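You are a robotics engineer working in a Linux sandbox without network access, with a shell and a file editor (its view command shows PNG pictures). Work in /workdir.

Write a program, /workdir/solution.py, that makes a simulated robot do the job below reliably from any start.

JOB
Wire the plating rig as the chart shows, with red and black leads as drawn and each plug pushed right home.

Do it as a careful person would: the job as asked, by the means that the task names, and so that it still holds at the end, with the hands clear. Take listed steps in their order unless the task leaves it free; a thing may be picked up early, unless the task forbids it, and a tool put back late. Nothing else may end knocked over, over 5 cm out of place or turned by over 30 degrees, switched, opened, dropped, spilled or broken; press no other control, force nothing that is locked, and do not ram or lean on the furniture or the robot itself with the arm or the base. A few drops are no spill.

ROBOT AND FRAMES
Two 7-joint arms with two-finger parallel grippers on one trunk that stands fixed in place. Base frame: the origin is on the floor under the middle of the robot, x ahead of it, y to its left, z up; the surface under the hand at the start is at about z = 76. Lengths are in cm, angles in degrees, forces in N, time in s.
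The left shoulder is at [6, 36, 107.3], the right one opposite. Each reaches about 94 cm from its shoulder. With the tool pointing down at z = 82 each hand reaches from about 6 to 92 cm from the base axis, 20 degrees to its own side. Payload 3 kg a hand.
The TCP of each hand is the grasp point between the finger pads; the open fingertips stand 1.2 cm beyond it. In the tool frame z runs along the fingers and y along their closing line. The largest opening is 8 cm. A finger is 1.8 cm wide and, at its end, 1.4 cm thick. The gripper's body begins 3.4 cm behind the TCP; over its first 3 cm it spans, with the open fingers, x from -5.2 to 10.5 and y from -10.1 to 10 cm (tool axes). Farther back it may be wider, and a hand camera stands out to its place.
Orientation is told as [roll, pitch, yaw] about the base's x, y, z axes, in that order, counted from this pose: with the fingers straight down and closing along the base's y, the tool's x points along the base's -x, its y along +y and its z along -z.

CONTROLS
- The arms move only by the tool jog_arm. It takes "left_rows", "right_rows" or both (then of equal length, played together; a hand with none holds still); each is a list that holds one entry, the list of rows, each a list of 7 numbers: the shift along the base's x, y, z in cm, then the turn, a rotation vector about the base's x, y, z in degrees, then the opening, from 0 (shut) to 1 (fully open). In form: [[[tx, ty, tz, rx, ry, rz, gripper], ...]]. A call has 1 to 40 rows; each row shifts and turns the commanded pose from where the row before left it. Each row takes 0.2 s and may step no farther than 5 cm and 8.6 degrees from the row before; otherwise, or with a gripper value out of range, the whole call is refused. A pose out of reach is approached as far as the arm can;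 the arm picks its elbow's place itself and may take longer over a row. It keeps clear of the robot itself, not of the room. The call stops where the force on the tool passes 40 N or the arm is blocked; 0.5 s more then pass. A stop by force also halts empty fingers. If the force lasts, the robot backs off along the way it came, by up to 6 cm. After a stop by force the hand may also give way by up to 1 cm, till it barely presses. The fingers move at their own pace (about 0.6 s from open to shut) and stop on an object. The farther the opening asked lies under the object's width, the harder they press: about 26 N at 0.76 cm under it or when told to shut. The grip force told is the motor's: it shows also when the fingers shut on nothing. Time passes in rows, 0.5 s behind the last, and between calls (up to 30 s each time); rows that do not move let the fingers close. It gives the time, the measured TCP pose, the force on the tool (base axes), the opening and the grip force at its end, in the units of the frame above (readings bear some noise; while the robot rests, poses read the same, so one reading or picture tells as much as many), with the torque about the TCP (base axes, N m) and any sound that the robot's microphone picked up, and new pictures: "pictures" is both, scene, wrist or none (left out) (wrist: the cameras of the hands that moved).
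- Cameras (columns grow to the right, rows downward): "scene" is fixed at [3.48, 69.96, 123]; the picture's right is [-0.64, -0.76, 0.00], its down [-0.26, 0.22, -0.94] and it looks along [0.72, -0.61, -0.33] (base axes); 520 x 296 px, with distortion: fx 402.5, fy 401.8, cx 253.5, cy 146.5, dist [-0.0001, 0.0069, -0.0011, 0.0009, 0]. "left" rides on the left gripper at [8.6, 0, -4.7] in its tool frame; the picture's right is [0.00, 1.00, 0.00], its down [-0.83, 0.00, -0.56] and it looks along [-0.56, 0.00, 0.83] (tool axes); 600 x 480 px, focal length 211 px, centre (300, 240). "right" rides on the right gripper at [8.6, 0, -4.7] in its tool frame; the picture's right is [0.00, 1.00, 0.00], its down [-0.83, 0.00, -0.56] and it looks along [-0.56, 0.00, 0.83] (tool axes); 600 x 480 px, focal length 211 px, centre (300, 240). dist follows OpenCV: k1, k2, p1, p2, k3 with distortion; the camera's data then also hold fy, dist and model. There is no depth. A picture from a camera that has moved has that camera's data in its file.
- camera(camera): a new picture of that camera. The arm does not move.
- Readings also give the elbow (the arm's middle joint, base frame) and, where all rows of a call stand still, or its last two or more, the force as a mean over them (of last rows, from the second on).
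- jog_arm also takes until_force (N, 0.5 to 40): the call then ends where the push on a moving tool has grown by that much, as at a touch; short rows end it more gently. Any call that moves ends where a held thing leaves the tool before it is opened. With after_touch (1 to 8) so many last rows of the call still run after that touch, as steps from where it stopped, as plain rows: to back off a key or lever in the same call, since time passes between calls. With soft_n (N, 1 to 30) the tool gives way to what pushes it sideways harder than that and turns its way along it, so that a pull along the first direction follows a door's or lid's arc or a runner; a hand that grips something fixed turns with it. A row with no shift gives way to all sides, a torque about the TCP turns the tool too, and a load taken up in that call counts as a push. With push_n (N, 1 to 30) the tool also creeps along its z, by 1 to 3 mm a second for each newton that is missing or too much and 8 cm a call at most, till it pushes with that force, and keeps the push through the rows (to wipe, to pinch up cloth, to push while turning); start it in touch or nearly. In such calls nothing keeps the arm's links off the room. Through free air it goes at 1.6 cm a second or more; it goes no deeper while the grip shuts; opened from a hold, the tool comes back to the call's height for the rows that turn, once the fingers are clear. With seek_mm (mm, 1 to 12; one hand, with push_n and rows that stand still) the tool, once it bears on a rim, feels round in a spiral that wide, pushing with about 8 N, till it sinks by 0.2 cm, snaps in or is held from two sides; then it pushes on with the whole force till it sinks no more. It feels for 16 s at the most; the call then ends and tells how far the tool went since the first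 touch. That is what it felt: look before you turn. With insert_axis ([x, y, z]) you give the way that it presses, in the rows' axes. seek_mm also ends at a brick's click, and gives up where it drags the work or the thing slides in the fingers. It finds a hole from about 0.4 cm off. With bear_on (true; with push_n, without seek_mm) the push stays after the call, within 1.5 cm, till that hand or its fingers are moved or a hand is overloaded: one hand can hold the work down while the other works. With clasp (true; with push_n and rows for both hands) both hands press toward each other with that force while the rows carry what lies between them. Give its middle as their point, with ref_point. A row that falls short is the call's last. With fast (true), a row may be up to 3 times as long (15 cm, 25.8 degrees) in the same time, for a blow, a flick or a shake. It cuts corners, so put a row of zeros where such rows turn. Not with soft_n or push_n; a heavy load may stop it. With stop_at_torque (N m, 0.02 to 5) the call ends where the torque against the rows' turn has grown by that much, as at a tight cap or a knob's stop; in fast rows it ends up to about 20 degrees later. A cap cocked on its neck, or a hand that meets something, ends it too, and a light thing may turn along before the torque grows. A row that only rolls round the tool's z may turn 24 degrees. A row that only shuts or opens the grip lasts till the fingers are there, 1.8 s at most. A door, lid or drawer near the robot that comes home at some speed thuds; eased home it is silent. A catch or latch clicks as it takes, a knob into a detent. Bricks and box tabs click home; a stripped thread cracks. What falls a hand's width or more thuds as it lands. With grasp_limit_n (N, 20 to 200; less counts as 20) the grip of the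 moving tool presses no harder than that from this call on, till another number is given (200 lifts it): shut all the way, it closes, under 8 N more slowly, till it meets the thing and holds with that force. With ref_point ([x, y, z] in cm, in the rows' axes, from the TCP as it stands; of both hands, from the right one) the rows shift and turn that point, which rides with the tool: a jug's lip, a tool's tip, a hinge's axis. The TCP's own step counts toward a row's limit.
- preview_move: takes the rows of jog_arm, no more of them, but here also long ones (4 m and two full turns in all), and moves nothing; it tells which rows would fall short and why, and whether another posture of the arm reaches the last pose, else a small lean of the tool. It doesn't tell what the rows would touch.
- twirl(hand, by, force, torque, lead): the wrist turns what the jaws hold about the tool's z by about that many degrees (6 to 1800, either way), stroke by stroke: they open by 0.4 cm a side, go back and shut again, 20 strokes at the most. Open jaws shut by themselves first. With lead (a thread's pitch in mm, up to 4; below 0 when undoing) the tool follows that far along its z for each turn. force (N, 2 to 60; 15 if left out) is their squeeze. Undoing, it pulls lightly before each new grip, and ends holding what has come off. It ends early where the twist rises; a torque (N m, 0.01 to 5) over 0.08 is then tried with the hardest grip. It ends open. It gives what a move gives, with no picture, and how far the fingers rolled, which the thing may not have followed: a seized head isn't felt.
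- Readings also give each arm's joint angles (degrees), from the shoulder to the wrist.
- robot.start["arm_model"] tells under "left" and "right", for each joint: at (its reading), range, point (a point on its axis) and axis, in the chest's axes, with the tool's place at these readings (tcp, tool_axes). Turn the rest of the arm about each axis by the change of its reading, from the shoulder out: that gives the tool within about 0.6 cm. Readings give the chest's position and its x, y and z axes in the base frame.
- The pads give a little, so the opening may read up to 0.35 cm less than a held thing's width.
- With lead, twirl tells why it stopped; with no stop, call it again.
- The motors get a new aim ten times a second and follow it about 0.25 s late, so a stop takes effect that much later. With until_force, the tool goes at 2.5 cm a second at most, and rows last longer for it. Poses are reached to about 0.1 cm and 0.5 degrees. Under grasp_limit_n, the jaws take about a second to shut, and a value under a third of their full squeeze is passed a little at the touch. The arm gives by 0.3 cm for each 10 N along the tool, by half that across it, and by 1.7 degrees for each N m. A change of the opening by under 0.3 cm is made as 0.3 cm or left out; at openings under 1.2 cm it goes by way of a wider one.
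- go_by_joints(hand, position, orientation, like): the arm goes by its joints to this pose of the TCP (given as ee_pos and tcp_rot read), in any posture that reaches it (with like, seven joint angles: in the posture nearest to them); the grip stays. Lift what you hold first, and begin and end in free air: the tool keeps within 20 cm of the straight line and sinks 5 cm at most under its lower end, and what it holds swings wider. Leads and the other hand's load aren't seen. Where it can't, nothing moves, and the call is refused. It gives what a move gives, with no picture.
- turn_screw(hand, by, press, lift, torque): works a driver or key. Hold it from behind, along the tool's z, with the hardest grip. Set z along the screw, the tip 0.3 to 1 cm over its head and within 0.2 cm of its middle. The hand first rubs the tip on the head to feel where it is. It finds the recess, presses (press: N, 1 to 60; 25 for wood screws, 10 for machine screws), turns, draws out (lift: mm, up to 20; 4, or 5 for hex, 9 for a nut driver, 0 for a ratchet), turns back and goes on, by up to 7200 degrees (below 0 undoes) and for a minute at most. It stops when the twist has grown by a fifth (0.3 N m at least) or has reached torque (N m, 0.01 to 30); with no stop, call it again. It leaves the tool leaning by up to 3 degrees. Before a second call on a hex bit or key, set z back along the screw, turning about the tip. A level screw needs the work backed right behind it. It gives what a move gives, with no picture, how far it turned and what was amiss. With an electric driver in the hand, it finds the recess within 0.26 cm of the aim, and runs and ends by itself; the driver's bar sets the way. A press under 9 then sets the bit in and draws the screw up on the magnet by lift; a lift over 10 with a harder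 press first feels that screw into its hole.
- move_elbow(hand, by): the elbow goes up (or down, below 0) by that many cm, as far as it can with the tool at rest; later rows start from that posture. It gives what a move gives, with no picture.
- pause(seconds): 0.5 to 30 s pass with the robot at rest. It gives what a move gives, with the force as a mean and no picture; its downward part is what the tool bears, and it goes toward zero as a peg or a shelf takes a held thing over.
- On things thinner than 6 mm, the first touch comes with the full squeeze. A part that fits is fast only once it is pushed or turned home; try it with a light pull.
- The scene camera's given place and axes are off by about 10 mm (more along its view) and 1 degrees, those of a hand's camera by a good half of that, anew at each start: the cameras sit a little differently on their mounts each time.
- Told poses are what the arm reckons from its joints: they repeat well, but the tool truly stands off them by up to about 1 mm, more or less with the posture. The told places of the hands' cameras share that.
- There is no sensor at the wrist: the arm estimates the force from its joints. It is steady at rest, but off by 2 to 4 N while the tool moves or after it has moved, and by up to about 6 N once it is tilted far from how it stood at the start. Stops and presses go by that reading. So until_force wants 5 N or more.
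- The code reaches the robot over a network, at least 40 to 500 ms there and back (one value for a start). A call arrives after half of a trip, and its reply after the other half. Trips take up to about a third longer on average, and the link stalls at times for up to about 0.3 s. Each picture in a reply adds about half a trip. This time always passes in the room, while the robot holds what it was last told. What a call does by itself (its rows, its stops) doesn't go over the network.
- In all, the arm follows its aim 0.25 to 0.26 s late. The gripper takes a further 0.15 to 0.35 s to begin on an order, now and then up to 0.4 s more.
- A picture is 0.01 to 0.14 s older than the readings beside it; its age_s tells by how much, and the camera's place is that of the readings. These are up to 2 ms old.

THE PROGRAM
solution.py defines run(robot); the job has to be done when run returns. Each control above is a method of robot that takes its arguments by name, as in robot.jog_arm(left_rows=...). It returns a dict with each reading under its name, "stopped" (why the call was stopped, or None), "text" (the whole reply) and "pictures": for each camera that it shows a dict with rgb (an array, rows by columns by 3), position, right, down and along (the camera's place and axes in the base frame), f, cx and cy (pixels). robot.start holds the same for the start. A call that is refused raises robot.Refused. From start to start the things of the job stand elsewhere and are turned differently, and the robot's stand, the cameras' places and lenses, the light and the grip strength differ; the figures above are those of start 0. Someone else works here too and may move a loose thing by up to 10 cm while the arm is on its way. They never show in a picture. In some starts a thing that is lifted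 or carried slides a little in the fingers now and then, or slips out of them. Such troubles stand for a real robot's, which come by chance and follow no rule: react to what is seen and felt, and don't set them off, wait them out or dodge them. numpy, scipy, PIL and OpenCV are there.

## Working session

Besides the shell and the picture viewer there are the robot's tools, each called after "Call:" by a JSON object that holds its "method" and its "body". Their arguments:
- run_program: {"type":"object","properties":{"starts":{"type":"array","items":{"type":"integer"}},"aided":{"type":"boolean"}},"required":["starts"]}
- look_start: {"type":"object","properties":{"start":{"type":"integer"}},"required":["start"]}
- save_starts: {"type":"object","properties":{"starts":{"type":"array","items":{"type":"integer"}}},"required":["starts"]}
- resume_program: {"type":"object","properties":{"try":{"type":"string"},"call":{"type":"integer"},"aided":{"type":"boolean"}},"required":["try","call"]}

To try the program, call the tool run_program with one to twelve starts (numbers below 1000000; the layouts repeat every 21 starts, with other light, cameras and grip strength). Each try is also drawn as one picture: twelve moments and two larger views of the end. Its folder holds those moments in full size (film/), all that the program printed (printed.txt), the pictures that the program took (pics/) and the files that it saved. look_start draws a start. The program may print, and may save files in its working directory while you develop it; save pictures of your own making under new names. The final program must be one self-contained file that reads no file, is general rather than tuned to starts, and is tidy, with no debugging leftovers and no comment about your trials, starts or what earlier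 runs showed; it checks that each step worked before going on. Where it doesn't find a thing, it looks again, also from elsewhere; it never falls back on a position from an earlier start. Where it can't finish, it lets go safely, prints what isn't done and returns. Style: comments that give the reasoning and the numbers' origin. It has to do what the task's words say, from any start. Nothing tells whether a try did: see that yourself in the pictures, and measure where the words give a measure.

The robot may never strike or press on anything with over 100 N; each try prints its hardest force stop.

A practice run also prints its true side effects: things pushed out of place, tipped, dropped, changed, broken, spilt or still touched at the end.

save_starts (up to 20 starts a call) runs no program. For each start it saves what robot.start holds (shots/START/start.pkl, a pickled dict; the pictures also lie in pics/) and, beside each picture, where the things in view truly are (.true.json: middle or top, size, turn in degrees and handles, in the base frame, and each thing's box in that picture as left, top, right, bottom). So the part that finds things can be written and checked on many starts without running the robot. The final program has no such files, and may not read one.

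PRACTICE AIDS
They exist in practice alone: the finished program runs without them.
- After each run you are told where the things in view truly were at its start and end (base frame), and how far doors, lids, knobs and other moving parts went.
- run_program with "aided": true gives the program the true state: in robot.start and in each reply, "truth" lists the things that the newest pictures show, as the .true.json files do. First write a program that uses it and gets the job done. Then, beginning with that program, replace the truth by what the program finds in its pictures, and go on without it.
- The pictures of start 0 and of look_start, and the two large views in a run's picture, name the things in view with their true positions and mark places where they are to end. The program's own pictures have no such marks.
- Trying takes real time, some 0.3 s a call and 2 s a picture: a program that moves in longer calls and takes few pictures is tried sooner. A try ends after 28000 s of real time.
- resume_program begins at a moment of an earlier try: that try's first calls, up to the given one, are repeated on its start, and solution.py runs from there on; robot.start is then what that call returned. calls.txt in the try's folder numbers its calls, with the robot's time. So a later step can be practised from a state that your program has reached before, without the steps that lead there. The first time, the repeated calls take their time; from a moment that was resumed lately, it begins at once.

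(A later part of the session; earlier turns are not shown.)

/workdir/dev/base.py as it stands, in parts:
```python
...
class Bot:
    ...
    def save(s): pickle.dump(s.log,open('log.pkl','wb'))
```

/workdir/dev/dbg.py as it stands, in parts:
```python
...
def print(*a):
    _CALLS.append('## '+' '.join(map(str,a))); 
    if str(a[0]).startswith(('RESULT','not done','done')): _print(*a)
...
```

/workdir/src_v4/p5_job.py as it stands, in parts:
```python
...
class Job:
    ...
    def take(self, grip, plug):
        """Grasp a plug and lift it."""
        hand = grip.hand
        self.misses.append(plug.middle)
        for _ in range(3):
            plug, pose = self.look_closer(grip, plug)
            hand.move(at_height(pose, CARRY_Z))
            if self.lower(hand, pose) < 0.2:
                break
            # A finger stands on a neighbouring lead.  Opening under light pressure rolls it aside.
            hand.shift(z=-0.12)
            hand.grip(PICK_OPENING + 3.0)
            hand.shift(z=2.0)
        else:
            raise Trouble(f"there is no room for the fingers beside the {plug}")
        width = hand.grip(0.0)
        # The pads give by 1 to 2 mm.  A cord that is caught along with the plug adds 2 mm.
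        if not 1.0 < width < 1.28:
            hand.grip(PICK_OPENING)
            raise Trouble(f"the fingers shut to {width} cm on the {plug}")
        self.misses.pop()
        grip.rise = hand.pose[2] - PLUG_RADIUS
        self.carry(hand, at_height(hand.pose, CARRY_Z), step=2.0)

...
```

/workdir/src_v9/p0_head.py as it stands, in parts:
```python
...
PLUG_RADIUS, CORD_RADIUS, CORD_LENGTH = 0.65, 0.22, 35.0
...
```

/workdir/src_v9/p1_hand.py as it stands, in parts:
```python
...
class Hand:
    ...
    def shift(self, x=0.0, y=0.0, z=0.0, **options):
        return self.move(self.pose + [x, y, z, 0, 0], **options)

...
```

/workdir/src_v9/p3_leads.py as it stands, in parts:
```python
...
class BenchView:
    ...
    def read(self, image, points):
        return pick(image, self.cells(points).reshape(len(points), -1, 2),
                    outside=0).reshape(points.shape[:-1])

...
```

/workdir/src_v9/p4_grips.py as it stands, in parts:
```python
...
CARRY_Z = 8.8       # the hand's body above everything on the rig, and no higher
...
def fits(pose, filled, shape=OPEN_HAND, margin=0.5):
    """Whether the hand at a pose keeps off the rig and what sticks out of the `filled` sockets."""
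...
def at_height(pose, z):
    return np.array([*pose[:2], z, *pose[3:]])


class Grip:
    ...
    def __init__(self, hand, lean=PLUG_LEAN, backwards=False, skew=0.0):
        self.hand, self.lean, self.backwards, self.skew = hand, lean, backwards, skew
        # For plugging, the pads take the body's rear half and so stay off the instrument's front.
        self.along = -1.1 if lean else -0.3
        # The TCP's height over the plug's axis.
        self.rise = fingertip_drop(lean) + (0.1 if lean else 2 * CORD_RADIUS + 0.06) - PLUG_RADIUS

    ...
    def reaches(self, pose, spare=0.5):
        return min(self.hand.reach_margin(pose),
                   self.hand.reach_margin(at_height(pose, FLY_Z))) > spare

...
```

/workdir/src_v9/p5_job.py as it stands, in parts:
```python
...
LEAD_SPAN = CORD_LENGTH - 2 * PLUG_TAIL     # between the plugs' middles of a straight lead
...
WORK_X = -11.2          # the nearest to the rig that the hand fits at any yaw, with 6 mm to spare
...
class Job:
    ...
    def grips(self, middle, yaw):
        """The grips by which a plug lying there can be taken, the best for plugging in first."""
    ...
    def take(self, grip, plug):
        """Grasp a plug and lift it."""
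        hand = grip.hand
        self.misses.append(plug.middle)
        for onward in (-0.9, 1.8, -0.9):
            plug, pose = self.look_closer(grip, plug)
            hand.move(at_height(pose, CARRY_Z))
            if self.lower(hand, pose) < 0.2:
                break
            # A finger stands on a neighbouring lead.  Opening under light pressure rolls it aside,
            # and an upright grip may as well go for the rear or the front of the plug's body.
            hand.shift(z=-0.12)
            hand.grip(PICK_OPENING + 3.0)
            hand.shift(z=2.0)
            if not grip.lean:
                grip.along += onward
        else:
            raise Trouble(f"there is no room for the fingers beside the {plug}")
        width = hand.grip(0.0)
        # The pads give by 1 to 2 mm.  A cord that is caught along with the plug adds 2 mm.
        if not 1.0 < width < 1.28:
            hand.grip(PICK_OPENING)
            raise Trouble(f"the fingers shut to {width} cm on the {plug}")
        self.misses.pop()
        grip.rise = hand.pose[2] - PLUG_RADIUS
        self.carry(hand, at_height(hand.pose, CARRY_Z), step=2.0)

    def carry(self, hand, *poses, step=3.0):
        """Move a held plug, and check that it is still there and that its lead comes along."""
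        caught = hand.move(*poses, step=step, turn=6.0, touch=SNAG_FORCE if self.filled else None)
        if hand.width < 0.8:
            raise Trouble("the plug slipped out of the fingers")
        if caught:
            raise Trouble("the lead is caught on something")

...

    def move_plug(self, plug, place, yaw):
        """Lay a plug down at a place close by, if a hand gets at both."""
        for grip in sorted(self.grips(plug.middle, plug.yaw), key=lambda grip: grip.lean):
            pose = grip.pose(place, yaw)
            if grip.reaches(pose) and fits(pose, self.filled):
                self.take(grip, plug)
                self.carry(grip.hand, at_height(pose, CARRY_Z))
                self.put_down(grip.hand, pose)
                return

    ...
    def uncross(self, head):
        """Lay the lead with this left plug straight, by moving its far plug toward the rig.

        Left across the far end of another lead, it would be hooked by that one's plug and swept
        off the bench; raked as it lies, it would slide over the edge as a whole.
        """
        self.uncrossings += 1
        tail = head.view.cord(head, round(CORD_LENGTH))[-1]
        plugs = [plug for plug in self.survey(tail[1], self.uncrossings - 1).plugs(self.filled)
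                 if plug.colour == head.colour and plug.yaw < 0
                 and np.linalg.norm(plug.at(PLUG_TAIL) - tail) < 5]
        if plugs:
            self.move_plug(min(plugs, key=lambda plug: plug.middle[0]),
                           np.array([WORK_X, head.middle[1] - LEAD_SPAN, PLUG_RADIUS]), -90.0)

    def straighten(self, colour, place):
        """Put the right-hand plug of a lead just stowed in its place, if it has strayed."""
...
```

Call:
{"method": "run_program", "body": {"starts": [8001,8002,8003,8004,8005,8006,8007,8008,8009,8010,8013]}}

```text
start 8001: the program ran to its end; ended at 892 s after 468 calls; force stops 0; side effects: none; picture: runs/051_start8001/film.png
truly, at the start (base frame, cm): red lead middle [62.9, -3.1, 76.3]; red plug middle [63.1, 17.1, 76.6], turned 179.0 degrees; red plug middle [62.8, -23.3, 76.6], turned 0.0 degrees; black lead middle [67.1, 8.1, 76.3]; black plug middle [68.5, 28.3, 76.6], turned 168.0 degrees; black plug middle [65.8, -12.1, 76.6], turned 4.0 degrees; red lead middle [67.9, -2.6, 76.3]; red plug middle [68.8, 17.5, 76.6], turned 177.0 degrees; red plug middle [67.3, -22.8, 76.6], turned -2.0 degrees; black lead middle [72.6, 6.7, 76.3]; black plug middle [72.9, 26.9, 76.6], turned -2.0 degrees; black plug middle [72.3, -13.4, 76.6], turned 178.0 degrees; red lead middle [71.9, -0.9, 76.6]; red plug middle [76.6, 18.7, 76.6], turned 165.0 degrees; red plug middle [70.5, -20.9, 76.6], turned 3.0 degrees; caliper jaw middle [86.1, -34.3, 77.0], slid to -0.0 (shut 0.0, open 13.0)
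truly, at the end (base frame, cm): red lead middle [66.9, 21.4, 78.0]; red plug middle [77.7, 25.2, 79.8], turned -82.0 degrees; red plug middle [77.8, 18.3, 79.8], turned 91.0 degrees; black lead middle [67.5, 4.8, 77.9]; black plug middle [77.7, 13.7, 79.8], turned -90.0 degrees; black plug middle [77.7, -3.7, 79.8], turned -92.0 degrees; red lead middle [68.6, 18.2, 78.2]; red plug middle [77.8, 29.8, 79.8], turned -91.0 degrees; red plug middle [77.7, 6.5, 79.8], turned -89.0 degrees; black lead middle [67.1, -14.8, 77.9]; black plug middle [77.7, -8.3, 79.8], turned -89.0 degrees; black plug middle [77.7, -21.1, 79.8], turned 99.0 degrees; red lead middle [67.6, -7.3, 78.0]; red plug middle [77.6, 1.9, 79.8], turned 84.0 degrees; red plug middle [77.7, -16.5, 79.8], turned 91.0 degrees
truly, parts that move: caliper jaw slides from 0 (shut) to 130 (open) mm: -0 at the start, -0 to -0 on the way, -0 at the end
a black plug is home in TANK CATHODE
a black plug is home in RHEOSTAT IN
a red plug is home in TANK ANODE
a red plug is home in AMMETER OUT
a black plug is home in RHEOSTAT OUT
a black plug is home in POWER SUPPLY MINUS
a red plug is home in AMMETER IN
a red plug is home in SWITCH BOX OUT
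a red plug is home in POWER SUPPLY PLUS
a red plug is home in SWITCH BOX IN
done: all five leads are plugged in as the chart shows

start 8002: the program ran to its end; ended at 1011 s after 460 calls; force stops 0; side effects: none; picture: runs/051_start8002/film.png
truly, at the start (base frame, cm): red lead middle [62.0, -1.3, 76.3]; red plug middle [62.1, 18.9, 76.6], turned 179.0 degrees; red plug middle [61.9, -21.5, 76.6], turned 0.0 degrees; black lead middle [64.1, 16.6, 76.3]; black plug middle [63.0, 36.8, 76.6], turned 180.0 degrees; black plug middle [65.2, -3.6, 76.6], turned 6.0 degrees; red lead middle [67.2, 2.5, 76.3]; red plug middle [67.5, 22.6, 76.6], turned 179.0 degrees; red plug middle [67.2, -17.8, 76.6], turned 0.0 degrees; black lead middle [75.6, 13.3, 76.3]; black plug middle [75.4, 33.5, 76.6], turned 177.0 degrees; black plug middle [75.7, -6.9, 76.6], turned 4.0 degrees; red lead middle [74.2, -0.9, 76.3]; red plug middle [73.7, 19.3, 76.6], turned -179.0 degrees; red plug middle [74.9, -21.0, 76.6], turned 2.0 degrees; caliper jaw middle [86.1, -34.3, 77.0], slid to -0.0 (shut 0.0, open 13.0)
truly, at the end (base frame, cm): red lead middle [67.9, -7.3, 78.1]; red plug middle [78.1, 2.0, 79.8], turned 81.0 degrees; red plug middle [77.9, -16.4, 79.8], turned 90.0 degrees; black lead middle [68.0, 5.1, 77.8]; black plug middle [78.2, 13.8, 79.8], turned -89.0 degrees; black plug middle [78.0, -3.6, 79.8], turned 96.0 degrees; red lead middle [67.5, 21.8, 78.0]; red plug middle [78.4, 25.3, 79.8], turned 89.0 degrees; red plug middle [78.3, 18.4, 79.8], turned 90.0 degrees; black lead middle [67.2, -14.6, 77.9]; black plug middle [78.0, -8.2, 79.8], turned -90.0 degrees; black plug middle [77.8, -21.0, 79.8], turned -97.0 degrees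; red lead middle [69.2, 18.3, 77.9]; red plug middle [78.5, 29.9, 79.8], turned -87.0 degrees; red plug middle [78.2, 6.6, 79.8], turned 92.0 degrees
truly, parts that move: caliper jaw slides from 0 (shut) to 130 (open) mm: -0 at the start, -0 to -0 on the way, -0 at the end
a black plug is home in TANK CATHODE
a black plug is home in RHEOSTAT IN
a red plug is home in TANK ANODE
a red plug is home in AMMETER OUT
a black plug is home in RHEOSTAT OUT
a black plug is home in POWER SUPPLY MINUS
a red plug is home in AMMETER IN
a red plug is home in SWITCH BOX OUT
a red plug is home in POWER SUPPLY PLUS
a red plug is home in SWITCH BOX IN
done: all five leads are plugged in as the chart shows

start 8003: the program ran to its end; ended at 982 s after 437 calls; force stops 0; side effects: none; picture: runs/051_start8003/film.png
truly, at the start (base frame, cm): red lead middle [62.7, -3.2, 76.3]; red plug middle [61.6, 17.0, 76.6], turned -177.0 degrees; red plug middle [63.9, -23.3, 76.6], turned 4.0 degrees; black lead middle [67.5, 10.1, 76.3]; black plug middle [68.1, 30.3, 76.6], turned 127.0 degrees; black plug middle [66.9, -10.1, 76.6], turned 38.0 degrees; red lead middle [68.8, -2.0, 76.3]; red plug middle [70.7, 18.1, 76.6], turned -12.0 degrees; red plug middle [68.5, -22.2, 76.6], turned 180.0 degrees; black lead middle [72.8, 8.0, 76.3]; black plug middle [73.7, 28.2, 76.6], turned 168.0 degrees; black plug middle [72.0, -12.1, 76.6], turned 10.0 degrees; red lead middle [75.6, -2.4, 76.3]; red plug middle [75.5, 17.8, 76.6], turned 180.0 degrees; red plug middle [75.8, -22.6, 76.6], turned 1.0 degrees; caliper jaw middle [86.1, -34.3, 77.0], slid to -0.0 (shut 0.0, open 13.0)
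truly, at the end (base frame, cm): red lead middle [66.9, 21.3, 78.0]; red plug middle [77.7, 25.2, 79.8], turned -91.0 degrees; red plug middle [77.7, 18.3, 79.8], turned 127.0 degrees; black lead middle [67.5, 4.6, 78.0]; black plug middle [77.7, 13.7, 79.8], turned -90.0 degrees; black plug middle [77.7, -3.7, 79.8], turned -90.0 degrees; red lead middle [68.5, 18.0, 78.2]; red plug middle [77.7, 29.8, 79.8], turned -89.0 degrees; red plug middle [77.7, 6.5, 79.8], turned 93.0 degrees; black lead middle [67.0, -14.8, 77.9]; black plug middle [77.6, -8.3, 79.8], turned -89.0 degrees; black plug middle [77.7, -21.1, 79.8], turned 94.0 degrees; red lead middle [67.7, -7.4, 77.8]; red plug middle [77.7, 1.9, 79.8], turned -89.0 degrees; red plug middle [77.7, -16.5, 79.8], turned -91.0 degrees
truly, parts that move: caliper jaw slides from 0 (shut) to 130 (open) mm: -0 at the start, -0 to -0 on the way, -0 at the end
a red plug is home in TANK ANODE
a red plug is home in AMMETER OUT
a black plug is home in TANK CATHODE
a black plug is home in RHEOSTAT IN
a black plug is home in RHEOSTAT OUT
a black plug is home in POWER SUPPLY MINUS
a red plug is home in AMMETER IN
a red plug is home in SWITCH BOX OUT
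a red plug is home in POWER SUPPLY PLUS
a red plug is home in SWITCH BOX IN
done: all five leads are plugged in as the chart shows

start 8004: the program ran to its end; ended at 956 s after 457 calls; force stops 0; side effects: none; picture: runs/051_start8004/film.png
truly, at the start (base frame, cm): red lead middle [61.9, 3.6, 76.3]; red plug middle [61.6, 23.8, 76.6], turned -179.0 degrees; red plug middle [62.4, -16.6, 76.6], turned 2.0 degrees; black lead middle [64.8, 12.3, 76.3]; black plug middle [64.1, 32.5, 76.6], turned 177.0 degrees; black plug middle [65.4, -7.8, 76.6], turned 6.0 degrees; red lead middle [68.9, 4.0, 76.3]; red plug middle [69.0, 24.2, 76.6], turned 179.0 degrees; red plug middle [69.0, -16.2, 76.6], turned 0.0 degrees; black lead middle [70.8, 15.7, 76.3]; black plug middle [70.9, 35.9, 76.6], turned 175.0 degrees; black plug middle [70.6, -4.5, 76.6], turned 4.0 degrees; red lead middle [75.0, 6.3, 76.3]; red plug middle [75.2, 26.5, 76.6], turned 179.0 degrees; red plug middle [74.9, -13.9, 76.6], turned 0.0 degrees; wiring chart middle [94.4, 34.9, 89.6], turned -91.0 degrees
truly, at the end (base frame, cm): red lead middle [67.0, 26.4, 77.9]; red plug middle [77.8, 30.2, 79.8], turned -94.0 degrees; red plug middle [77.8, 23.3, 79.8], turned 93.0 degrees; black lead middle [67.2, -9.8, 77.9]; black plug middle [77.8, -3.3, 79.8], turned 86.0 degrees; black plug middle [77.8, -16.1, 79.8], turned 91.0 degrees; red lead middle [68.6, 23.1, 78.1]; red plug middle [77.8, 34.8, 79.8], turned -83.0 degrees; red plug middle [77.8, 11.5, 79.8], turned 93.0 degrees; black lead middle [67.6, 9.9, 77.9]; black plug middle [77.8, 18.7, 79.8], turned -89.0 degrees; black plug middle [77.8, 1.3, 79.8], turned 94.0 degrees; red lead middle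 [67.7, -2.4, 77.8]; red plug middle [77.8, 6.9, 79.8], turned -89.0 degrees; red plug middle [77.7, -11.5, 79.8], turned -98.0 degrees
truly, parts that move: caliper jaw slides from 0 (shut) to 130 (open) mm: -0 at the start, -0 to -0 on the way, -0 at the end
a red plug is home in TANK ANODE
a red plug is home in AMMETER OUT
a black plug is home in TANK CATHODE
a black plug is home in RHEOSTAT IN
a black plug is home in RHEOSTAT OUT
a black plug is home in POWER SUPPLY MINUS
a red plug is home in AMMETER IN
a red plug is home in SWITCH BOX OUT
a red plug is home in POWER SUPPLY PLUS
a red plug is home in SWITCH BOX IN
done: all five leads are plugged in as the chart shows

start 8005: the program ran to its end; ended at 1044 s after 493 calls; force stops 0; side effects: none; picture: runs/051_start8005/film.png
truly, at the start (base frame, cm): red lead middle [61.8, -8.8, 76.3]; red plug middle [61.8, 11.4, 76.6], turned 180.0 degrees; red plug middle [62.0, -29.0, 76.6], turned 1.0 degrees; black lead middle [67.3, -2.2, 76.3]; black plug middle [68.1, 17.9, 76.6], turned 178.0 degrees; black plug middle [66.9, -22.4, 76.6], turned -1.0 degrees; red lead middle [70.0, -19.5, 76.3]; red plug middle [68.5, 0.6, 76.6], turned -178.0 degrees; red plug middle [71.9, -39.6, 76.6], turned 6.0 degrees; black lead middle [73.0, -3.6, 76.3]; black plug middle [73.4, 16.6, 76.6], turned 175.0 degrees; black plug middle [72.6, -23.8, 76.6], turned 3.0 degrees; red lead middle [75.8, -15.0, 76.3]; red plug middle [76.2, 5.2, 76.6], turned 178.0 degrees; red plug middle [75.5, -35.2, 76.6], turned -1.0 degrees; wiring chart middle [93.9, 19.9, 89.6], turned -92.0 degrees
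truly, at the end (base frame, cm): red lead middle [67.0, 11.2, 77.9]; red plug middle [77.9, 15.2, 79.8], turned -88.0 degrees; red plug middle [77.8, 8.3, 79.8], turned -166.0 degrees; black lead middle [67.6, -5.3, 78.0]; black plug middle [77.8, 3.7, 79.8], turned -90.0 degrees; black plug middle [77.8, -13.7, 79.8], turned -90.0 degrees; red lead middle [68.7, 8.1, 78.1]; red plug middle [77.9, 19.8, 79.8], turned -88.0 degrees; red plug middle [77.8, -3.5, 79.8], turned -91.0 degrees; black lead middle [67.2, -24.7, 77.9]; black plug middle [77.8, -18.3, 79.8], turned 89.0 degrees; black plug middle [77.8, -31.1, 79.8], turned 91.0 degrees; red lead middle [67.8, -17.4, 77.8]; red plug middle [77.8, -8.1, 79.8], turned -79.0 degrees; red plug middle [77.8, -26.5, 79.8], turned 91.0 degrees
truly, parts that move: caliper jaw slides from 0 (shut) to 130 (open) mm: -0 at the start, -0 to -0 on the way, -0 at the end
a red plug is home in TANK ANODE
a red plug is home in AMMETER OUT
a black plug is home in TANK CATHODE
trouble: the pin did not find RHEOSTAT IN
a black plug is home in RHEOSTAT IN
a black plug is home in RHEOSTAT OUT
a black plug is home in POWER SUPPLY MINUS
a red plug is home in AMMETER IN
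a red plug is home in SWITCH BOX OUT
a red plug is home in POWER SUPPLY PLUS
a red plug is home in SWITCH BOX IN
done: all five leads are plugged in as the chart shows

start 8006: the program ran to its end; ended at 1049 s after 470 calls; force stops 0; side effects: none; picture: runs/051_start8006/film.png
truly, at the start (base frame, cm): red lead middle [64.7, -15.8, 76.3]; red plug middle [64.2, 4.4, 76.6], turned -179.0 degrees; red plug middle [65.3, -35.9, 76.6], turned 2.0 degrees; black lead middle [66.4, 0.1, 76.3]; black plug middle [66.6, 20.3, 76.6], turned 176.0 degrees; black plug middle [66.2, -20.1, 76.6], turned 2.0 degrees; red lead middle [68.2, -7.8, 76.3]; red plug middle [68.4, 12.4, 76.6], turned 179.0 degrees; red plug middle [68.2, -28.0, 76.6], turned 0.0 degrees; black lead middle [73.2, -0.4, 76.3]; black plug middle [74.5, 19.8, 76.6], turned -3.0 degrees; black plug middle [71.9, -20.5, 76.6], turned 176.0 degrees; red lead middle [73.3, -15.0, 76.3]; red plug middle [74.5, 5.2, 76.6], turned 175.0 degrees; red plug middle [72.3, -35.2, 76.6], turned -2.0 degrees
truly, at the end (base frame, cm): red lead middle [66.9, 11.3, 77.9]; red plug middle [77.7, 15.2, 79.8], turned -75.0 degrees; red plug middle [77.7, 8.3, 79.8], turned 93.0 degrees; black lead middle [67.1, -24.9, 77.9]; black plug middle [77.7, -18.3, 79.8], turned -89.0 degrees; black plug middle [77.7, -31.1, 79.8], turned -101.0 degrees; red lead middle [68.6, 7.9, 78.0]; red plug middle [77.7, 19.8, 79.8], turned -89.0 degrees; red plug middle [77.7, -3.5, 79.8], turned -91.0 degrees; black lead middle [67.6, -5.2, 77.9]; black plug middle [77.7, 3.7, 79.8], turned -89.0 degrees; black plug middle [77.7, -13.7, 79.8], turned -94.0 degrees; red lead middle [67.7, -17.4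, 77.8]; red plug middle [77.8, -8.1, 79.8], turned -89.0 degrees; red plug middle [77.7, -26.5, 79.8], turned -92.0 degrees
truly, parts that move: caliper jaw slides from 0 (shut) to 130 (open) mm: -0 at the start, -0 to -0 on the way, -0 at the end
a red plug is home in TANK ANODE
a red plug is home in AMMETER OUT
a black plug is home in TANK CATHODE
a black plug is home in RHEOSTAT IN
a black plug is home in RHEOSTAT OUT
a black plug is home in POWER SUPPLY MINUS
a red plug is home in AMMETER IN
a red plug is home in SWITCH BOX OUT
a red plug is home in POWER SUPPLY PLUS
a red plug is home in SWITCH BOX IN
done: all five leads are plugged in as the chart shows

start 8007: the program ran to its end; ended at 1126 s after 475 calls; force stops 0; side effects: none; picture: runs/051_start8007/film.png
truly, at the start (base frame, cm): red lead middle [63.1, -7.7, 76.3]; red plug middle [63.1, 12.5, 76.6], turned 180.0 degrees; red plug middle [63.2, -27.9, 76.6], turned 1.0 degrees; black lead middle [64.9, 3.8, 76.3]; black plug middle [64.1, 24.0, 76.6], turned 175.0 degrees; black plug middle [65.7, -16.4, 76.6], turned 11.0 degrees; red lead middle [68.2, -7.0, 76.3]; red plug middle [69.2, 13.2, 76.6], turned 177.0 degrees; red plug middle [67.3, -27.2, 76.6], turned -2.0 degrees; black lead middle [71.6, 3.1, 76.3]; black plug middle [71.0, 23.3, 76.6], turned 2.0 degrees; black plug middle [72.1, -17.1, 76.6], turned -179.0 degrees; red lead middle [73.5, -5.0, 76.3]; red plug middle [74.4, 15.2, 76.6], turned 177.0 degrees; red plug middle [72.7, -25.2, 76.6], turned -2.0 degrees; wiring chart middle [94.0, 24.3, 89.6], turned -91.0 degrees
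truly, at the end (base frame, cm): red lead middle [67.2, 16.3, 78.0]; red plug middle [78.2, 20.2, 79.8], turned -90.0 degrees; red plug middle [78.1, 13.3, 79.8], turned -91.0 degrees; black lead middle [67.3, -19.6, 77.9]; black plug middle [77.9, -13.3, 79.8], turned -70.0 degrees; black plug middle [77.8, -26.1, 79.8], turned 91.0 degrees; red lead middle [69.0, 13.3, 77.9]; red plug middle [78.2, 24.8, 79.8], turned 87.0 degrees; red plug middle [78.1, 1.5, 79.8], turned 91.0 degrees; black lead middle [67.8, 0.0, 77.9]; black plug middle [78.1, 8.7, 79.8], turned -89.0 degrees; black plug middle [78.0, -8.7, 79.8], turned -109.0 degrees; red lead middle [67.8, -12.3, 77.8]; red plug middle [78.0, -3.1, 79.8], turned -90.0 degrees; red plug middle [77.7, -21.5, 79.8], turned -92.0 degrees
truly, parts that move: caliper jaw slides from 0 (shut) to 130 (open) mm: -0 at the start, -0 to -0 on the way, -0 at the end
a red plug is home in TANK ANODE
a red plug is home in AMMETER OUT
a black plug is home in TANK CATHODE
a black plug is home in RHEOSTAT IN
a black plug is home in RHEOSTAT OUT
a black plug is home in POWER SUPPLY MINUS
a red plug is home in AMMETER IN
a red plug is home in SWITCH BOX OUT
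a red plug is home in POWER SUPPLY PLUS
a red plug is home in SWITCH BOX IN
done: all five leads are plugged in as the chart shows

start 8008: the program ran to its end; ended at 914 s after 431 calls; force stops 0; side effects: none; picture: runs/051_start8008/film.png
truly, at the start (base frame, cm): red lead middle [61.8, -7.6, 76.3]; red plug middle [61.9, 12.6, 76.6], turned 179.0 degrees; red plug middle [61.9, -27.8, 76.6], turned 0.0 degrees; black lead middle [65.7, 1.6, 76.3]; black plug middle [66.7, 21.7, 76.6], turned 173.0 degrees; black plug middle [64.7, -18.6, 76.6], turned 1.0 degrees; red lead middle [66.9, -10.1, 76.3]; red plug middle [67.8, 10.1, 76.6], turned 177.0 degrees; red plug middle [66.2, -30.3, 76.6], turned -2.0 degrees; black lead middle [70.3, 9.4, 76.3]; black plug middle [70.0, 29.6, 76.6], turned 177.0 degrees; black plug middle [70.7, -10.8, 76.6], turned 5.0 degrees; red lead middle [74.0, 2.0, 76.3]; red plug middle [74.5, 22.2, 76.6], turned 178.0 degrees; red plug middle [73.7, -18.2, 76.6], turned -1.0 degrees
truly, at the end (base frame, cm): red lead middle [66.9, 16.1, 77.9]; red plug middle [77.8, 20.2, 79.8], turned -88.0 degrees; red plug middle [77.8, 13.3, 79.8], turned -93.0 degrees; black lead middle [67.6, -0.1, 77.8]; black plug middle [77.8, 8.7, 79.8], turned -88.0 degrees; black plug middle [77.8, -8.7, 79.8], turned 95.0 degrees; red lead middle [68.6, 12.9, 78.0]; red plug middle [77.8, 24.8, 79.8], turned -89.0 degrees; red plug middle [77.8, 1.5, 79.8], turned -91.0 degrees; black lead middle [67.1, -20.1, 78.1]; black plug middle [77.8, -13.3, 79.8], turned -90.0 degrees; black plug middle [77.8, -26.1, 79.8], turned -90.0 degrees; red lead middle [67.8, -12.4, 77.8]; red plug middle [77.8, -3.1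, 79.8], turned -89.0 degrees; red plug middle [77.8, -21.5, 79.8], turned -92.0 degrees
truly, parts that move: caliper jaw slides from 0 (shut) to 130 (open) mm: -0 at the start, -0 to -0 on the way, -0 at the end
a red plug is home in TANK ANODE
a red plug is home in AMMETER OUT
a black plug is home in TANK CATHODE
a black plug is home in RHEOSTAT IN
a black plug is home in RHEOSTAT OUT
a black plug is home in POWER SUPPLY MINUS
a red plug is home in AMMETER IN
a red plug is home in SWITCH BOX OUT
a red plug is home in POWER SUPPLY PLUS
a red plug is home in SWITCH BOX IN
done: all five leads are plugged in as the chart shows

start 8009: the program ran to its end; ended at 970 s after 432 calls; force stops 0; side effects: none; picture: runs/051_start8009/film.png
truly, at the start (base frame, cm): red lead middle [57.6, 2.1, 76.3]; red plug middle [57.7, 22.3, 76.6], turned 179.0 degrees; red plug middle [57.7, -18.1, 76.6], turned 0.0 degrees; black lead middle [60.9, 10.4, 76.3]; black plug middle [61.8, 30.6, 76.6], turned 173.0 degrees; black plug middle [60.1, -9.8, 76.6], turned 2.0 degrees; red lead middle [64.3, -2.3, 76.3]; red plug middle [64.3, 17.9, 76.6], turned 180.0 degrees; red plug middle [64.5, -22.5, 76.6], turned 1.0 degrees; black lead middle [65.8, 6.3, 76.3]; black plug middle [65.6, 26.5, 76.6], turned 177.0 degrees; black plug middle [66.0, -13.9, 76.6], turned 4.0 degrees; red lead middle [69.6, -5.0, 76.3]; red plug middle [70.5, 15.2, 76.6], turned 177.0 degrees; red plug middle [68.7, -25.2, 76.6], turned -2.0 degrees; plating rig middle [77.8, 3.0, 81.1], turned -90.0 degrees
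truly, at the end (base frame, cm): red lead middle [61.9, 21.3, 78.0]; red plug middle [72.8, 25.2, 79.8], turned -92.0 degrees; red plug middle [72.8, 18.3, 79.8], turned 93.0 degrees; black lead middle [62.1, -14.8, 77.9]; black plug middle [72.7, -8.3, 79.8], turned -89.0 degrees; black plug middle [72.7, -21.1, 79.8], turned -114.0 degrees; red lead middle [63.6, 18.0, 78.0]; red plug middle [72.8, 29.8, 79.8], turned -90.0 degrees; red plug middle [72.8, 6.5, 79.8], turned -93.0 degrees; black lead middle [62.6, 4.9, 77.9]; black plug middle [72.8, 13.7, 79.8], turned -89.0 degrees; black plug middle [72.7, -3.7, 79.8], turned -100.0 degrees; red lead middle [62.7, -7.4, 77.8]; red plug middle [72.8, 1.9, 79.8], turned -87.0 degrees; red plug middle [72.7, -16.5, 79.8], turned 93.0 degrees
truly, parts that move: caliper jaw slides from 0 (shut) to 130 (open) mm: -0 at the start, -0 to -0 on the way, -0 at the end
a red plug is home in TANK ANODE
a red plug is home in AMMETER OUT
a black plug is home in TANK CATHODE
a black plug is home in RHEOSTAT IN
a black plug is home in RHEOSTAT OUT
a black plug is home in POWER SUPPLY MINUS
a red plug is home in AMMETER IN
a red plug is home in SWITCH BOX OUT
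a red plug is home in POWER SUPPLY PLUS
a red plug is home in SWITCH BOX IN
done: all five leads are plugged in as the chart shows

start 8010: the program ran to its end; ended at 991 s after 462 calls; force stops 0; side effects: none; picture: runs/051_start8010/film.png
truly, at the start (base frame, cm): red lead middle [62.2, 5.8, 76.3]; red plug middle [63.1, 26.0, 76.6], turned 177.0 degrees; red plug middle [61.6, -14.4, 76.6], turned -2.0 degrees; black lead middle [64.7, 15.6, 76.3]; black plug middle [64.9, 35.8, 76.6], turned 176.0 degrees; black plug middle [64.5, -4.6, 76.6], turned 3.0 degrees; red lead middle [69.3, 3.3, 76.3]; red plug middle [68.2, 23.5, 76.6], turned -177.0 degrees; red plug middle [70.6, -16.8, 76.6], turned 4.0 degrees; black lead middle [72.3, 13.7, 76.3]; black plug middle [73.1, 33.9, 76.6], turned 175.0 degrees; black plug middle [71.6, -6.5, 76.6], turned 1.0 degrees; red lead middle [74.7, 1.2, 76.3]; red plug middle [74.3, 21.4, 76.6], turned -179.0 degrees; red plug middle [75.3, -19.0, 76.6], turned 2.0 degrees
truly, at the end (base frame, cm): red lead middle [66.9, 26.2, 78.0]; red plug middle [77.6, 30.2, 79.8], turned -91.0 degrees; red plug middle [77.8, 23.3, 79.8], turned 108.0 degrees; black lead middle [67.6, 9.8, 77.9]; black plug middle [77.8, 18.7, 79.8], turned -89.0 degrees; black plug middle [77.9, 1.3, 79.8], turned -92.0 degrees; red lead middle [68.7, 23.1, 78.1]; red plug middle [77.8, 11.5, 79.8], turned -90.0 degrees; black lead middle [67.3, -9.8, 77.9]; black plug middle [77.9, -3.3, 79.8], turned -88.0 degrees; black plug middle [77.9, -16.1, 79.8], turned 92.0 degrees; red lead middle [67.8, -2.5, 77.8]; red plug middle [77.8, 6.9, 79.8], turned -89.0 degrees; red plug middle [77.9, -11.5, 79.8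], turned -92.0 degrees
truly, parts that move: caliper jaw slides from 0 (shut) to 130 (open) mm: -0 at the start, -0 to -0 on the way, -0 at the end
a red plug is home in TANK ANODE
a red plug is home in AMMETER OUT
a black plug is home in TANK CATHODE
a black plug is home in RHEOSTAT IN
a black plug is home in RHEOSTAT OUT
a black plug is home in POWER SUPPLY MINUS
a red plug is home in AMMETER IN
a red plug is home in SWITCH BOX OUT
a red plug is home in POWER SUPPLY PLUS
a red plug is home in SWITCH BOX IN
done: all five leads are plugged in as the chart shows

start 8013: the program ran to its end; ended at 1133 s after 563 calls; force stops 0; side effects: none; picture: runs/051_start8013/film.png
truly, at the start (base frame, cm): red lead middle [62.3, 3.2, 76.3]; red plug middle [61.8, 23.4, 76.6], turned 1.0 degrees; red plug middle [62.2, -17.0, 76.7], turned 177.0 degrees; black lead middle [66.8, 9.4, 76.4]; black plug middle [67.6, 29.6, 76.6], turned -3.0 degrees; black plug middle [65.3, -10.8, 76.6], turned 177.0 degrees; red lead middle [67.6, -1.9, 76.3]; red plug middle [68.7, 18.3, 76.6], turned 177.0 degrees; red plug middle [66.6, -22.1, 76.6], turned -2.0 degrees; black lead middle [69.7, 6.0, 76.5]; black plug middle [70.9, 25.9, 76.6], turned 1.0 degrees; black plug middle [62.2, -12.1, 77.2], turned 146.0 degrees; red lead middle [72.7, -4.4, 76.3]; red plug middle [74.1, 15.7, 76.6], turned 176.0 degrees; red plug middle [71.5, -24.6, 76.6], turned -5.0 degrees; plating rig middle [82.8, 3.0, 81.1], turned -90.0 degrees
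truly, at the end (base frame, cm): red lead middle [67.2, 21.4, 78.0]; black lead middle [68.0, 5.2, 77.9]; black plug middle [78.1, 13.7, 79.8], turned 90.0 degrees; black plug middle [78.1, -3.7, 79.8], turned 90.0 degrees; red lead middle [68.9, 18.0, 78.0]; red plug middle [78.1, 6.5, 79.8], turned -92.0 degrees; black lead middle [67.5, -15.1, 78.1]; black plug middle [78.1, -8.3, 79.8], turned 90.0 degrees; black plug middle [78.1, -21.1, 79.8], turned 90.0 degrees; red lead middle [68.0, -7.5, 77.9]; red plug middle [78.1, 1.9, 79.8], turned -89.0 degrees; red plug middle [78.1, -16.5, 79.8], turned -92.0 degrees
truly, parts that move: caliper jaw slides from 0 (shut) to 130 (open) mm: -0 at the start, -0 to -0 on the way, -0 at the end
trouble: the black plug at (-15.8, -15.1) is no longer there
trouble: the black plug at (-15.0, -15.9) is no longer there
trouble: the black plug at (-13.9, -16.8) is no longer there
a red plug is home in TANK ANODE
a red plug is home in AMMETER OUT
a black plug is home in TANK CATHODE
a black plug is home in RHEOSTAT IN
a black plug is home in RHEOSTAT OUT
a black plug is home in POWER SUPPLY MINUS
a red plug is home in AMMETER IN
a red plug is home in SWITCH BOX OUT
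a red plug is home in POWER SUPPLY PLUS
a red plug is home in SWITCH BOX IN
done: all five leads are plugged in as the chart shows
```

View /workdir/runs/051_start8013/film.png

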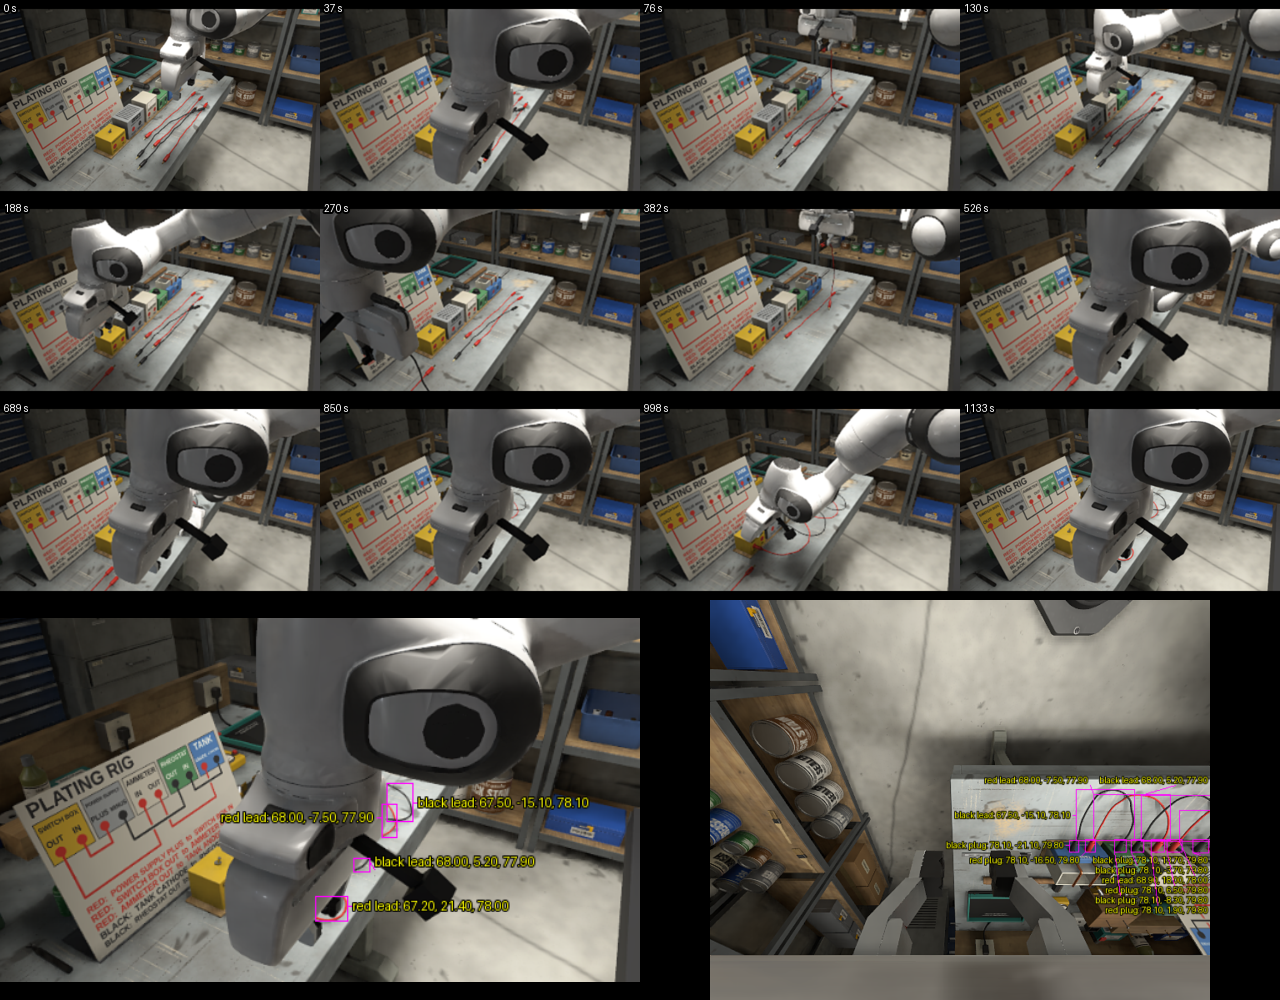

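```bash
cd /workdir && ls runs/051_start8013 runs/051_start8013/film; ls runs/051_start8013/pics | head -80; sed -n 1,140p runs/051_start8013/calls.txt | cut -c1-120 | grep -n camera
```

```text
runs/051_start8013:
calls.txt
film
film.png
pics
printed.txt
solution.py

runs/051_start8013/film:
00_0s.png
01_37s.png
02_76s.png
03_130s.png
04_188s.png
05_270s.png
06_382s.png
07_526s.png
08_689s.png
09_850s.png
10_998s.png
11_1133s.png
000_left.json
000_left.png
000_right.json
000_right.png
000_scene.json
000_scene.png
004_right.json
004_right.png
006_right.json
006_right.png
009_right.json
009_right.png
012_right.json
012_right.png
016_left.json
016_left.png
019_left.json
019_left.png
021_left.json
021_left.png
025_left.json
025_left.png
041_left.json
041_left.png
043_left.json
043_left.png
046_left.json
046_left.png
058_left.json
058_left.png
069_left.json
069_left.png
072_left.json
072_left.png
086_left.json
086_left.png
089_left.json
089_left.png
091_left.json
091_left.png
095_right.json
095_right.png
105_right.json
105_right.png
109_left.json
109_left.png
111_left.json
111_left.png
113_left.json
113_left.png
117_right.json
117_right.png
127_right.json
127_right.png
131_left.json
131_left.png
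133_left.json
133_left.png
137_right.json
137_right.png
139_right.json
139_right.png
149_right.json
149_right.png
152_left.json
152_left.png
155_left.json
155_left.png
164_left.json
164_left.png
166_left.json
166_left.png
168_left.json
168_left.png
178_left.json
178_left.png
188_left.json
188_left.png
190_left.json
190_left.png
3:3 6.6 s camera
5:5 9.5 s camera
7:7 12.0 s camera
10:10 15.8 s camera
13:13 22.3 s camera
15:15 25.3 s camera
17:17 27.8 s camera
20:20 30.8 s camera
32:32 55.8 s camera
34:34 58.9 s camera
36:36 64.8 s camera
45:45 82.1 s camera
53:53 106.4 s camera
55:55 110.2 s camera
67:67 128.2 s camera
69:69 130.6 s camera
71:71 134.3 s camera
74:74 141.6 s camera
83:83 152.4 s camera
86:86 157.6 s camera
88:88 160.0 s camera
90:90 163.6 s camera
93:93 171.0 s camera
102:102 181.8 s camera
105:105 188.2 s camera
107:107 191.3 s camera
110:110 199.6 s camera
112:112 202.6 s camera
121:121 215.1 s camera
124:124 220.4 s camera
126:126 222.7 s camera
134:134 235.5 s camera
136:136 238.6 s camera
138:138 243.3 s camera
```

```bash
cd /workdir && sed -n 66,126p runs/051_start8013/calls.txt | cut -c1-140; python3 - <<'E'
from PIL import Image
import glob
d='runs/051_start8013/pics/'
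fs=[d+f for f in ('095_right.png','105_right.png','117_right.png','127_right.png')]
ls=sorted(glob.glob(d+'*_left.png'),key=lambda f:int(f.split('/')[-1].split('_')[0]))
print(ls[-8:])
ims=[Image.open(f).convert('RGB') for f in fs]
W=Image.new('RGB',(1200,960))
for i,im in enumerate(ims): W.paste(im,((i%2)*600,(i//2)*480))
W.save('dev/a.png')
E
```

```text
66 128.1 s jog_arm
67 128.2 s camera
68 130.4 s jog_arm
69 130.6 s camera
70 134.2 s jog_arm
71 134.3 s camera
72 138.6 s jog_arm
73 141.5 s jog_arm
74 141.6 s camera
75 142.8 s jog_arm
76 144.1 s jog_arm
77 146.2 s jog_arm
78 147.1 s jog_arm
79 148.8 s jog_arm
80 149.6 s jog_arm
81 150.8 s jog_arm
82 152.2 s jog_arm
83 152.4 s camera
84 155.6 s jog_arm
85 157.5 s jog_arm
86 157.6 s camera
87 159.8 s jog_arm
88 160.0 s camera
89 163.4 s jog_arm
90 163.6 s camera
91 167.7 s jog_arm
92 170.9 s jog_arm
93 171.0 s camera
94 172.1 s jog_arm
95 173.3 s jog_arm
96 175.4 s jog_arm
97 176.3 s jog_arm
98 178.3 s jog_arm
99 179.2 s jog_arm
100 180.3 s jog_arm
101 181.6 s jog_arm
102 181.8 s camera
103 185.1 s jog_arm
104 188.1 s jog_arm
105 188.2 s camera
106 191.2 s jog_arm
107 191.3 s camera
108 196.7 s jog_arm
109 199.5 s jog_arm
110 199.6 s camera
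111 202.5 s jog_arm
112 202.6 s camera
113 204.5 s jog_arm
114 205.9 s jog_arm
115 208.0 s jog_arm
116 208.9 s jog_arm
117 210.9 s jog_arm
118 211.8 s jog_arm
119 213.6 s jog_arm
120 214.9 s jog_arm
121 215.1 s camera
122 218.3 s jog_arm
123 220.2 s jog_arm
124 220.4 s camera
125 222.6 s jog_arm
126 222.7 s camera
['runs/051_start8013/pics/599_left.png', 'runs/051_start8013/pics/602_left.png', 'runs/051_start8013/pics/604_left.png', 'runs/051_start8013/pics/606_left.png', 'runs/051_start8013/pics/608_left.png', 'runs/051_start8013/pics/610_left.png', 'runs/051_start8013/pics/612_left.png', 'runs/051_start8013/pics/614_left.png']
```

View /workdir/dev/a.png

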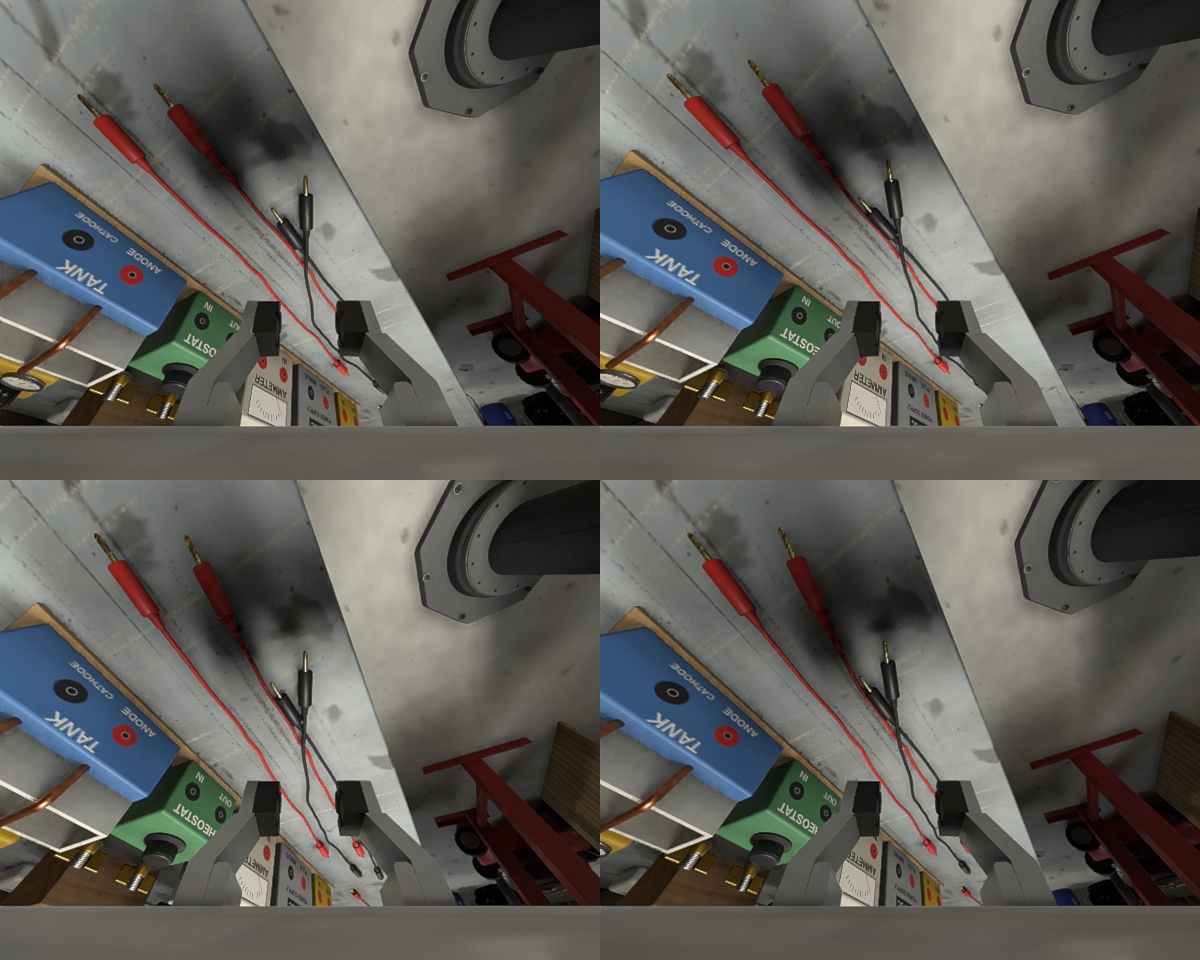

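```bash
cd /workdir && python3 - <<'E'
import re
p='src/p4_grips.py'; s=open(p).read()
old='''        # For plugging, the pads take the body's rear half and so stay off the instrument's front.
        self.along = -1.1 if lean else -0.3
'''
new='''        # Where along the plug the pads are tried in turn.  For plugging, they take the body's rear
        # half and so stay off the instrument's front; else its middle, rear or front will do.
        self.tries = (-1.1, -1.1, -1.1) if lean else (-0.3, -1.2, 0.6)
        self.along = self.tries[0]
'''
assert old in s; open(p,'w').write(s.replace(old,new))
p='src/p5_job.py'; s=open(p).read()
def rep(old,new):
    global s
    assert s.count(old)==1, old
    s=s.replace(old,new)
rep('''        for onward in (-0.9, 1.8, -0.9):
            plug, pose''','''        for along in grip.tries:
            grip.along = along
            plug, pose''')
rep('''            # A finger stands on a neighbouring lead.  Opening under light pressure rolls it aside,
            # and an upright grip may as well go for the rear or the front of the plug's body.
''','''            # A finger stands on a neighbouring lead.  Opening under light pressure rolls it aside.
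''')
rep('''            hand.shift(z=2.0)
            if not grip.lean:
                grip.along += onward
''','''            hand.shift(z=2.0)
''')
rep('''    def move_plug(self, plug, place, yaw):
        """Lay a plug down at a place close by, if a hand gets at both."""
        for grip in sorted(self.grips(plug.middle, plug.yaw), key=lambda grip: grip.lean):
            pose = grip.pose(place, yaw)
            if grip.reaches(pose) and fits(pose, self.filled):
                self.take(grip, plug)
                self.carry(grip.hand, at_height(pose, CARRY_Z))
''','''    def move_plug(self, plug, place, yaw, by_front=False):
        """Lay a plug down at a place close by, if a hand gets at both."""
        for grip in sorted(self.grips(plug.middle, plug.yaw), key=lambda grip: grip.lean):
            if by_front and not grip.lean:
                grip.tries, grip.along = (0.6, 0.6, -0.3), 0.6
            pose = grip.pose(place, yaw)
            if grip.reaches(pose) and fits(pose, self.filled):
                self.take(grip, plug)
                self.carry(grip.hand, at_height(pose, CARRY_Z))
''')
rep('''        if plugs:
            self.move_plug(min(plugs, key=lambda plug: plug.middle[0]),
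                           np.array([WORK_X, head.middle[1] - LEAD_SPAN, PLUG_RADIUS]), -90.0)
''','''        if plugs:
            # The front of its body lies farthest from the crossing, and so has room for the fingers.
            place = np.array([WORK_X, head.middle[1] - LEAD_SPAN, PLUG_RADIUS])
            self.move_plug(min(plugs, key=lambda plug: plug.middle[0]), place, -90.0, by_front=True)
''')
s=s.replace("# The front of its body lies farthest from the crossing, and so has room for the fingers.","# The front of its body lies farthest from the crossing, so the fingers have room there.")
open(p,'w').write(s)
E
awk 'length>100' src/*.py; grep -n "move_plug\|\.along" dev/dbg.py dev/stopat.py src/*.py; cat dev/stopat.py; dev/mk.sh dev/dbg.py dev/stopat.py
```

```text
dev/dbg.py:70:_wrap(Job,'move_plug',lambda s,p,q,y:'moving to %s'%np.round(q,1))
src/p4_grips.py:59:        self.along = self.tries[0]
src/p4_grips.py:65:        place = np.array(middle) + self.along * heading(yaw) + [0, 0, self.rise]
src/p5_job.py:226:            grip.along = along
src/p5_job.py:276:    def move_plug(self, plug, place, yaw, by_front=False):
src/p5_job.py:280:                grip.tries, grip.along = (0.6, 0.6, -0.3), 0.6
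src/p5_job.py:449:            self.move_plug(min(plugs, key=lambda plug: plug.middle[0]), place, -90.0, by_front=True)
src/p5_job.py:457:            self.move_plug(plug, place, -90.0)

class _Stop(BaseException): pass
def _ins(self,grip,k): raise _Stop()
Job.insert=_ins
_run5=run
def run(robot):
    try: _run5(robot)
    except _Stop: pass
```

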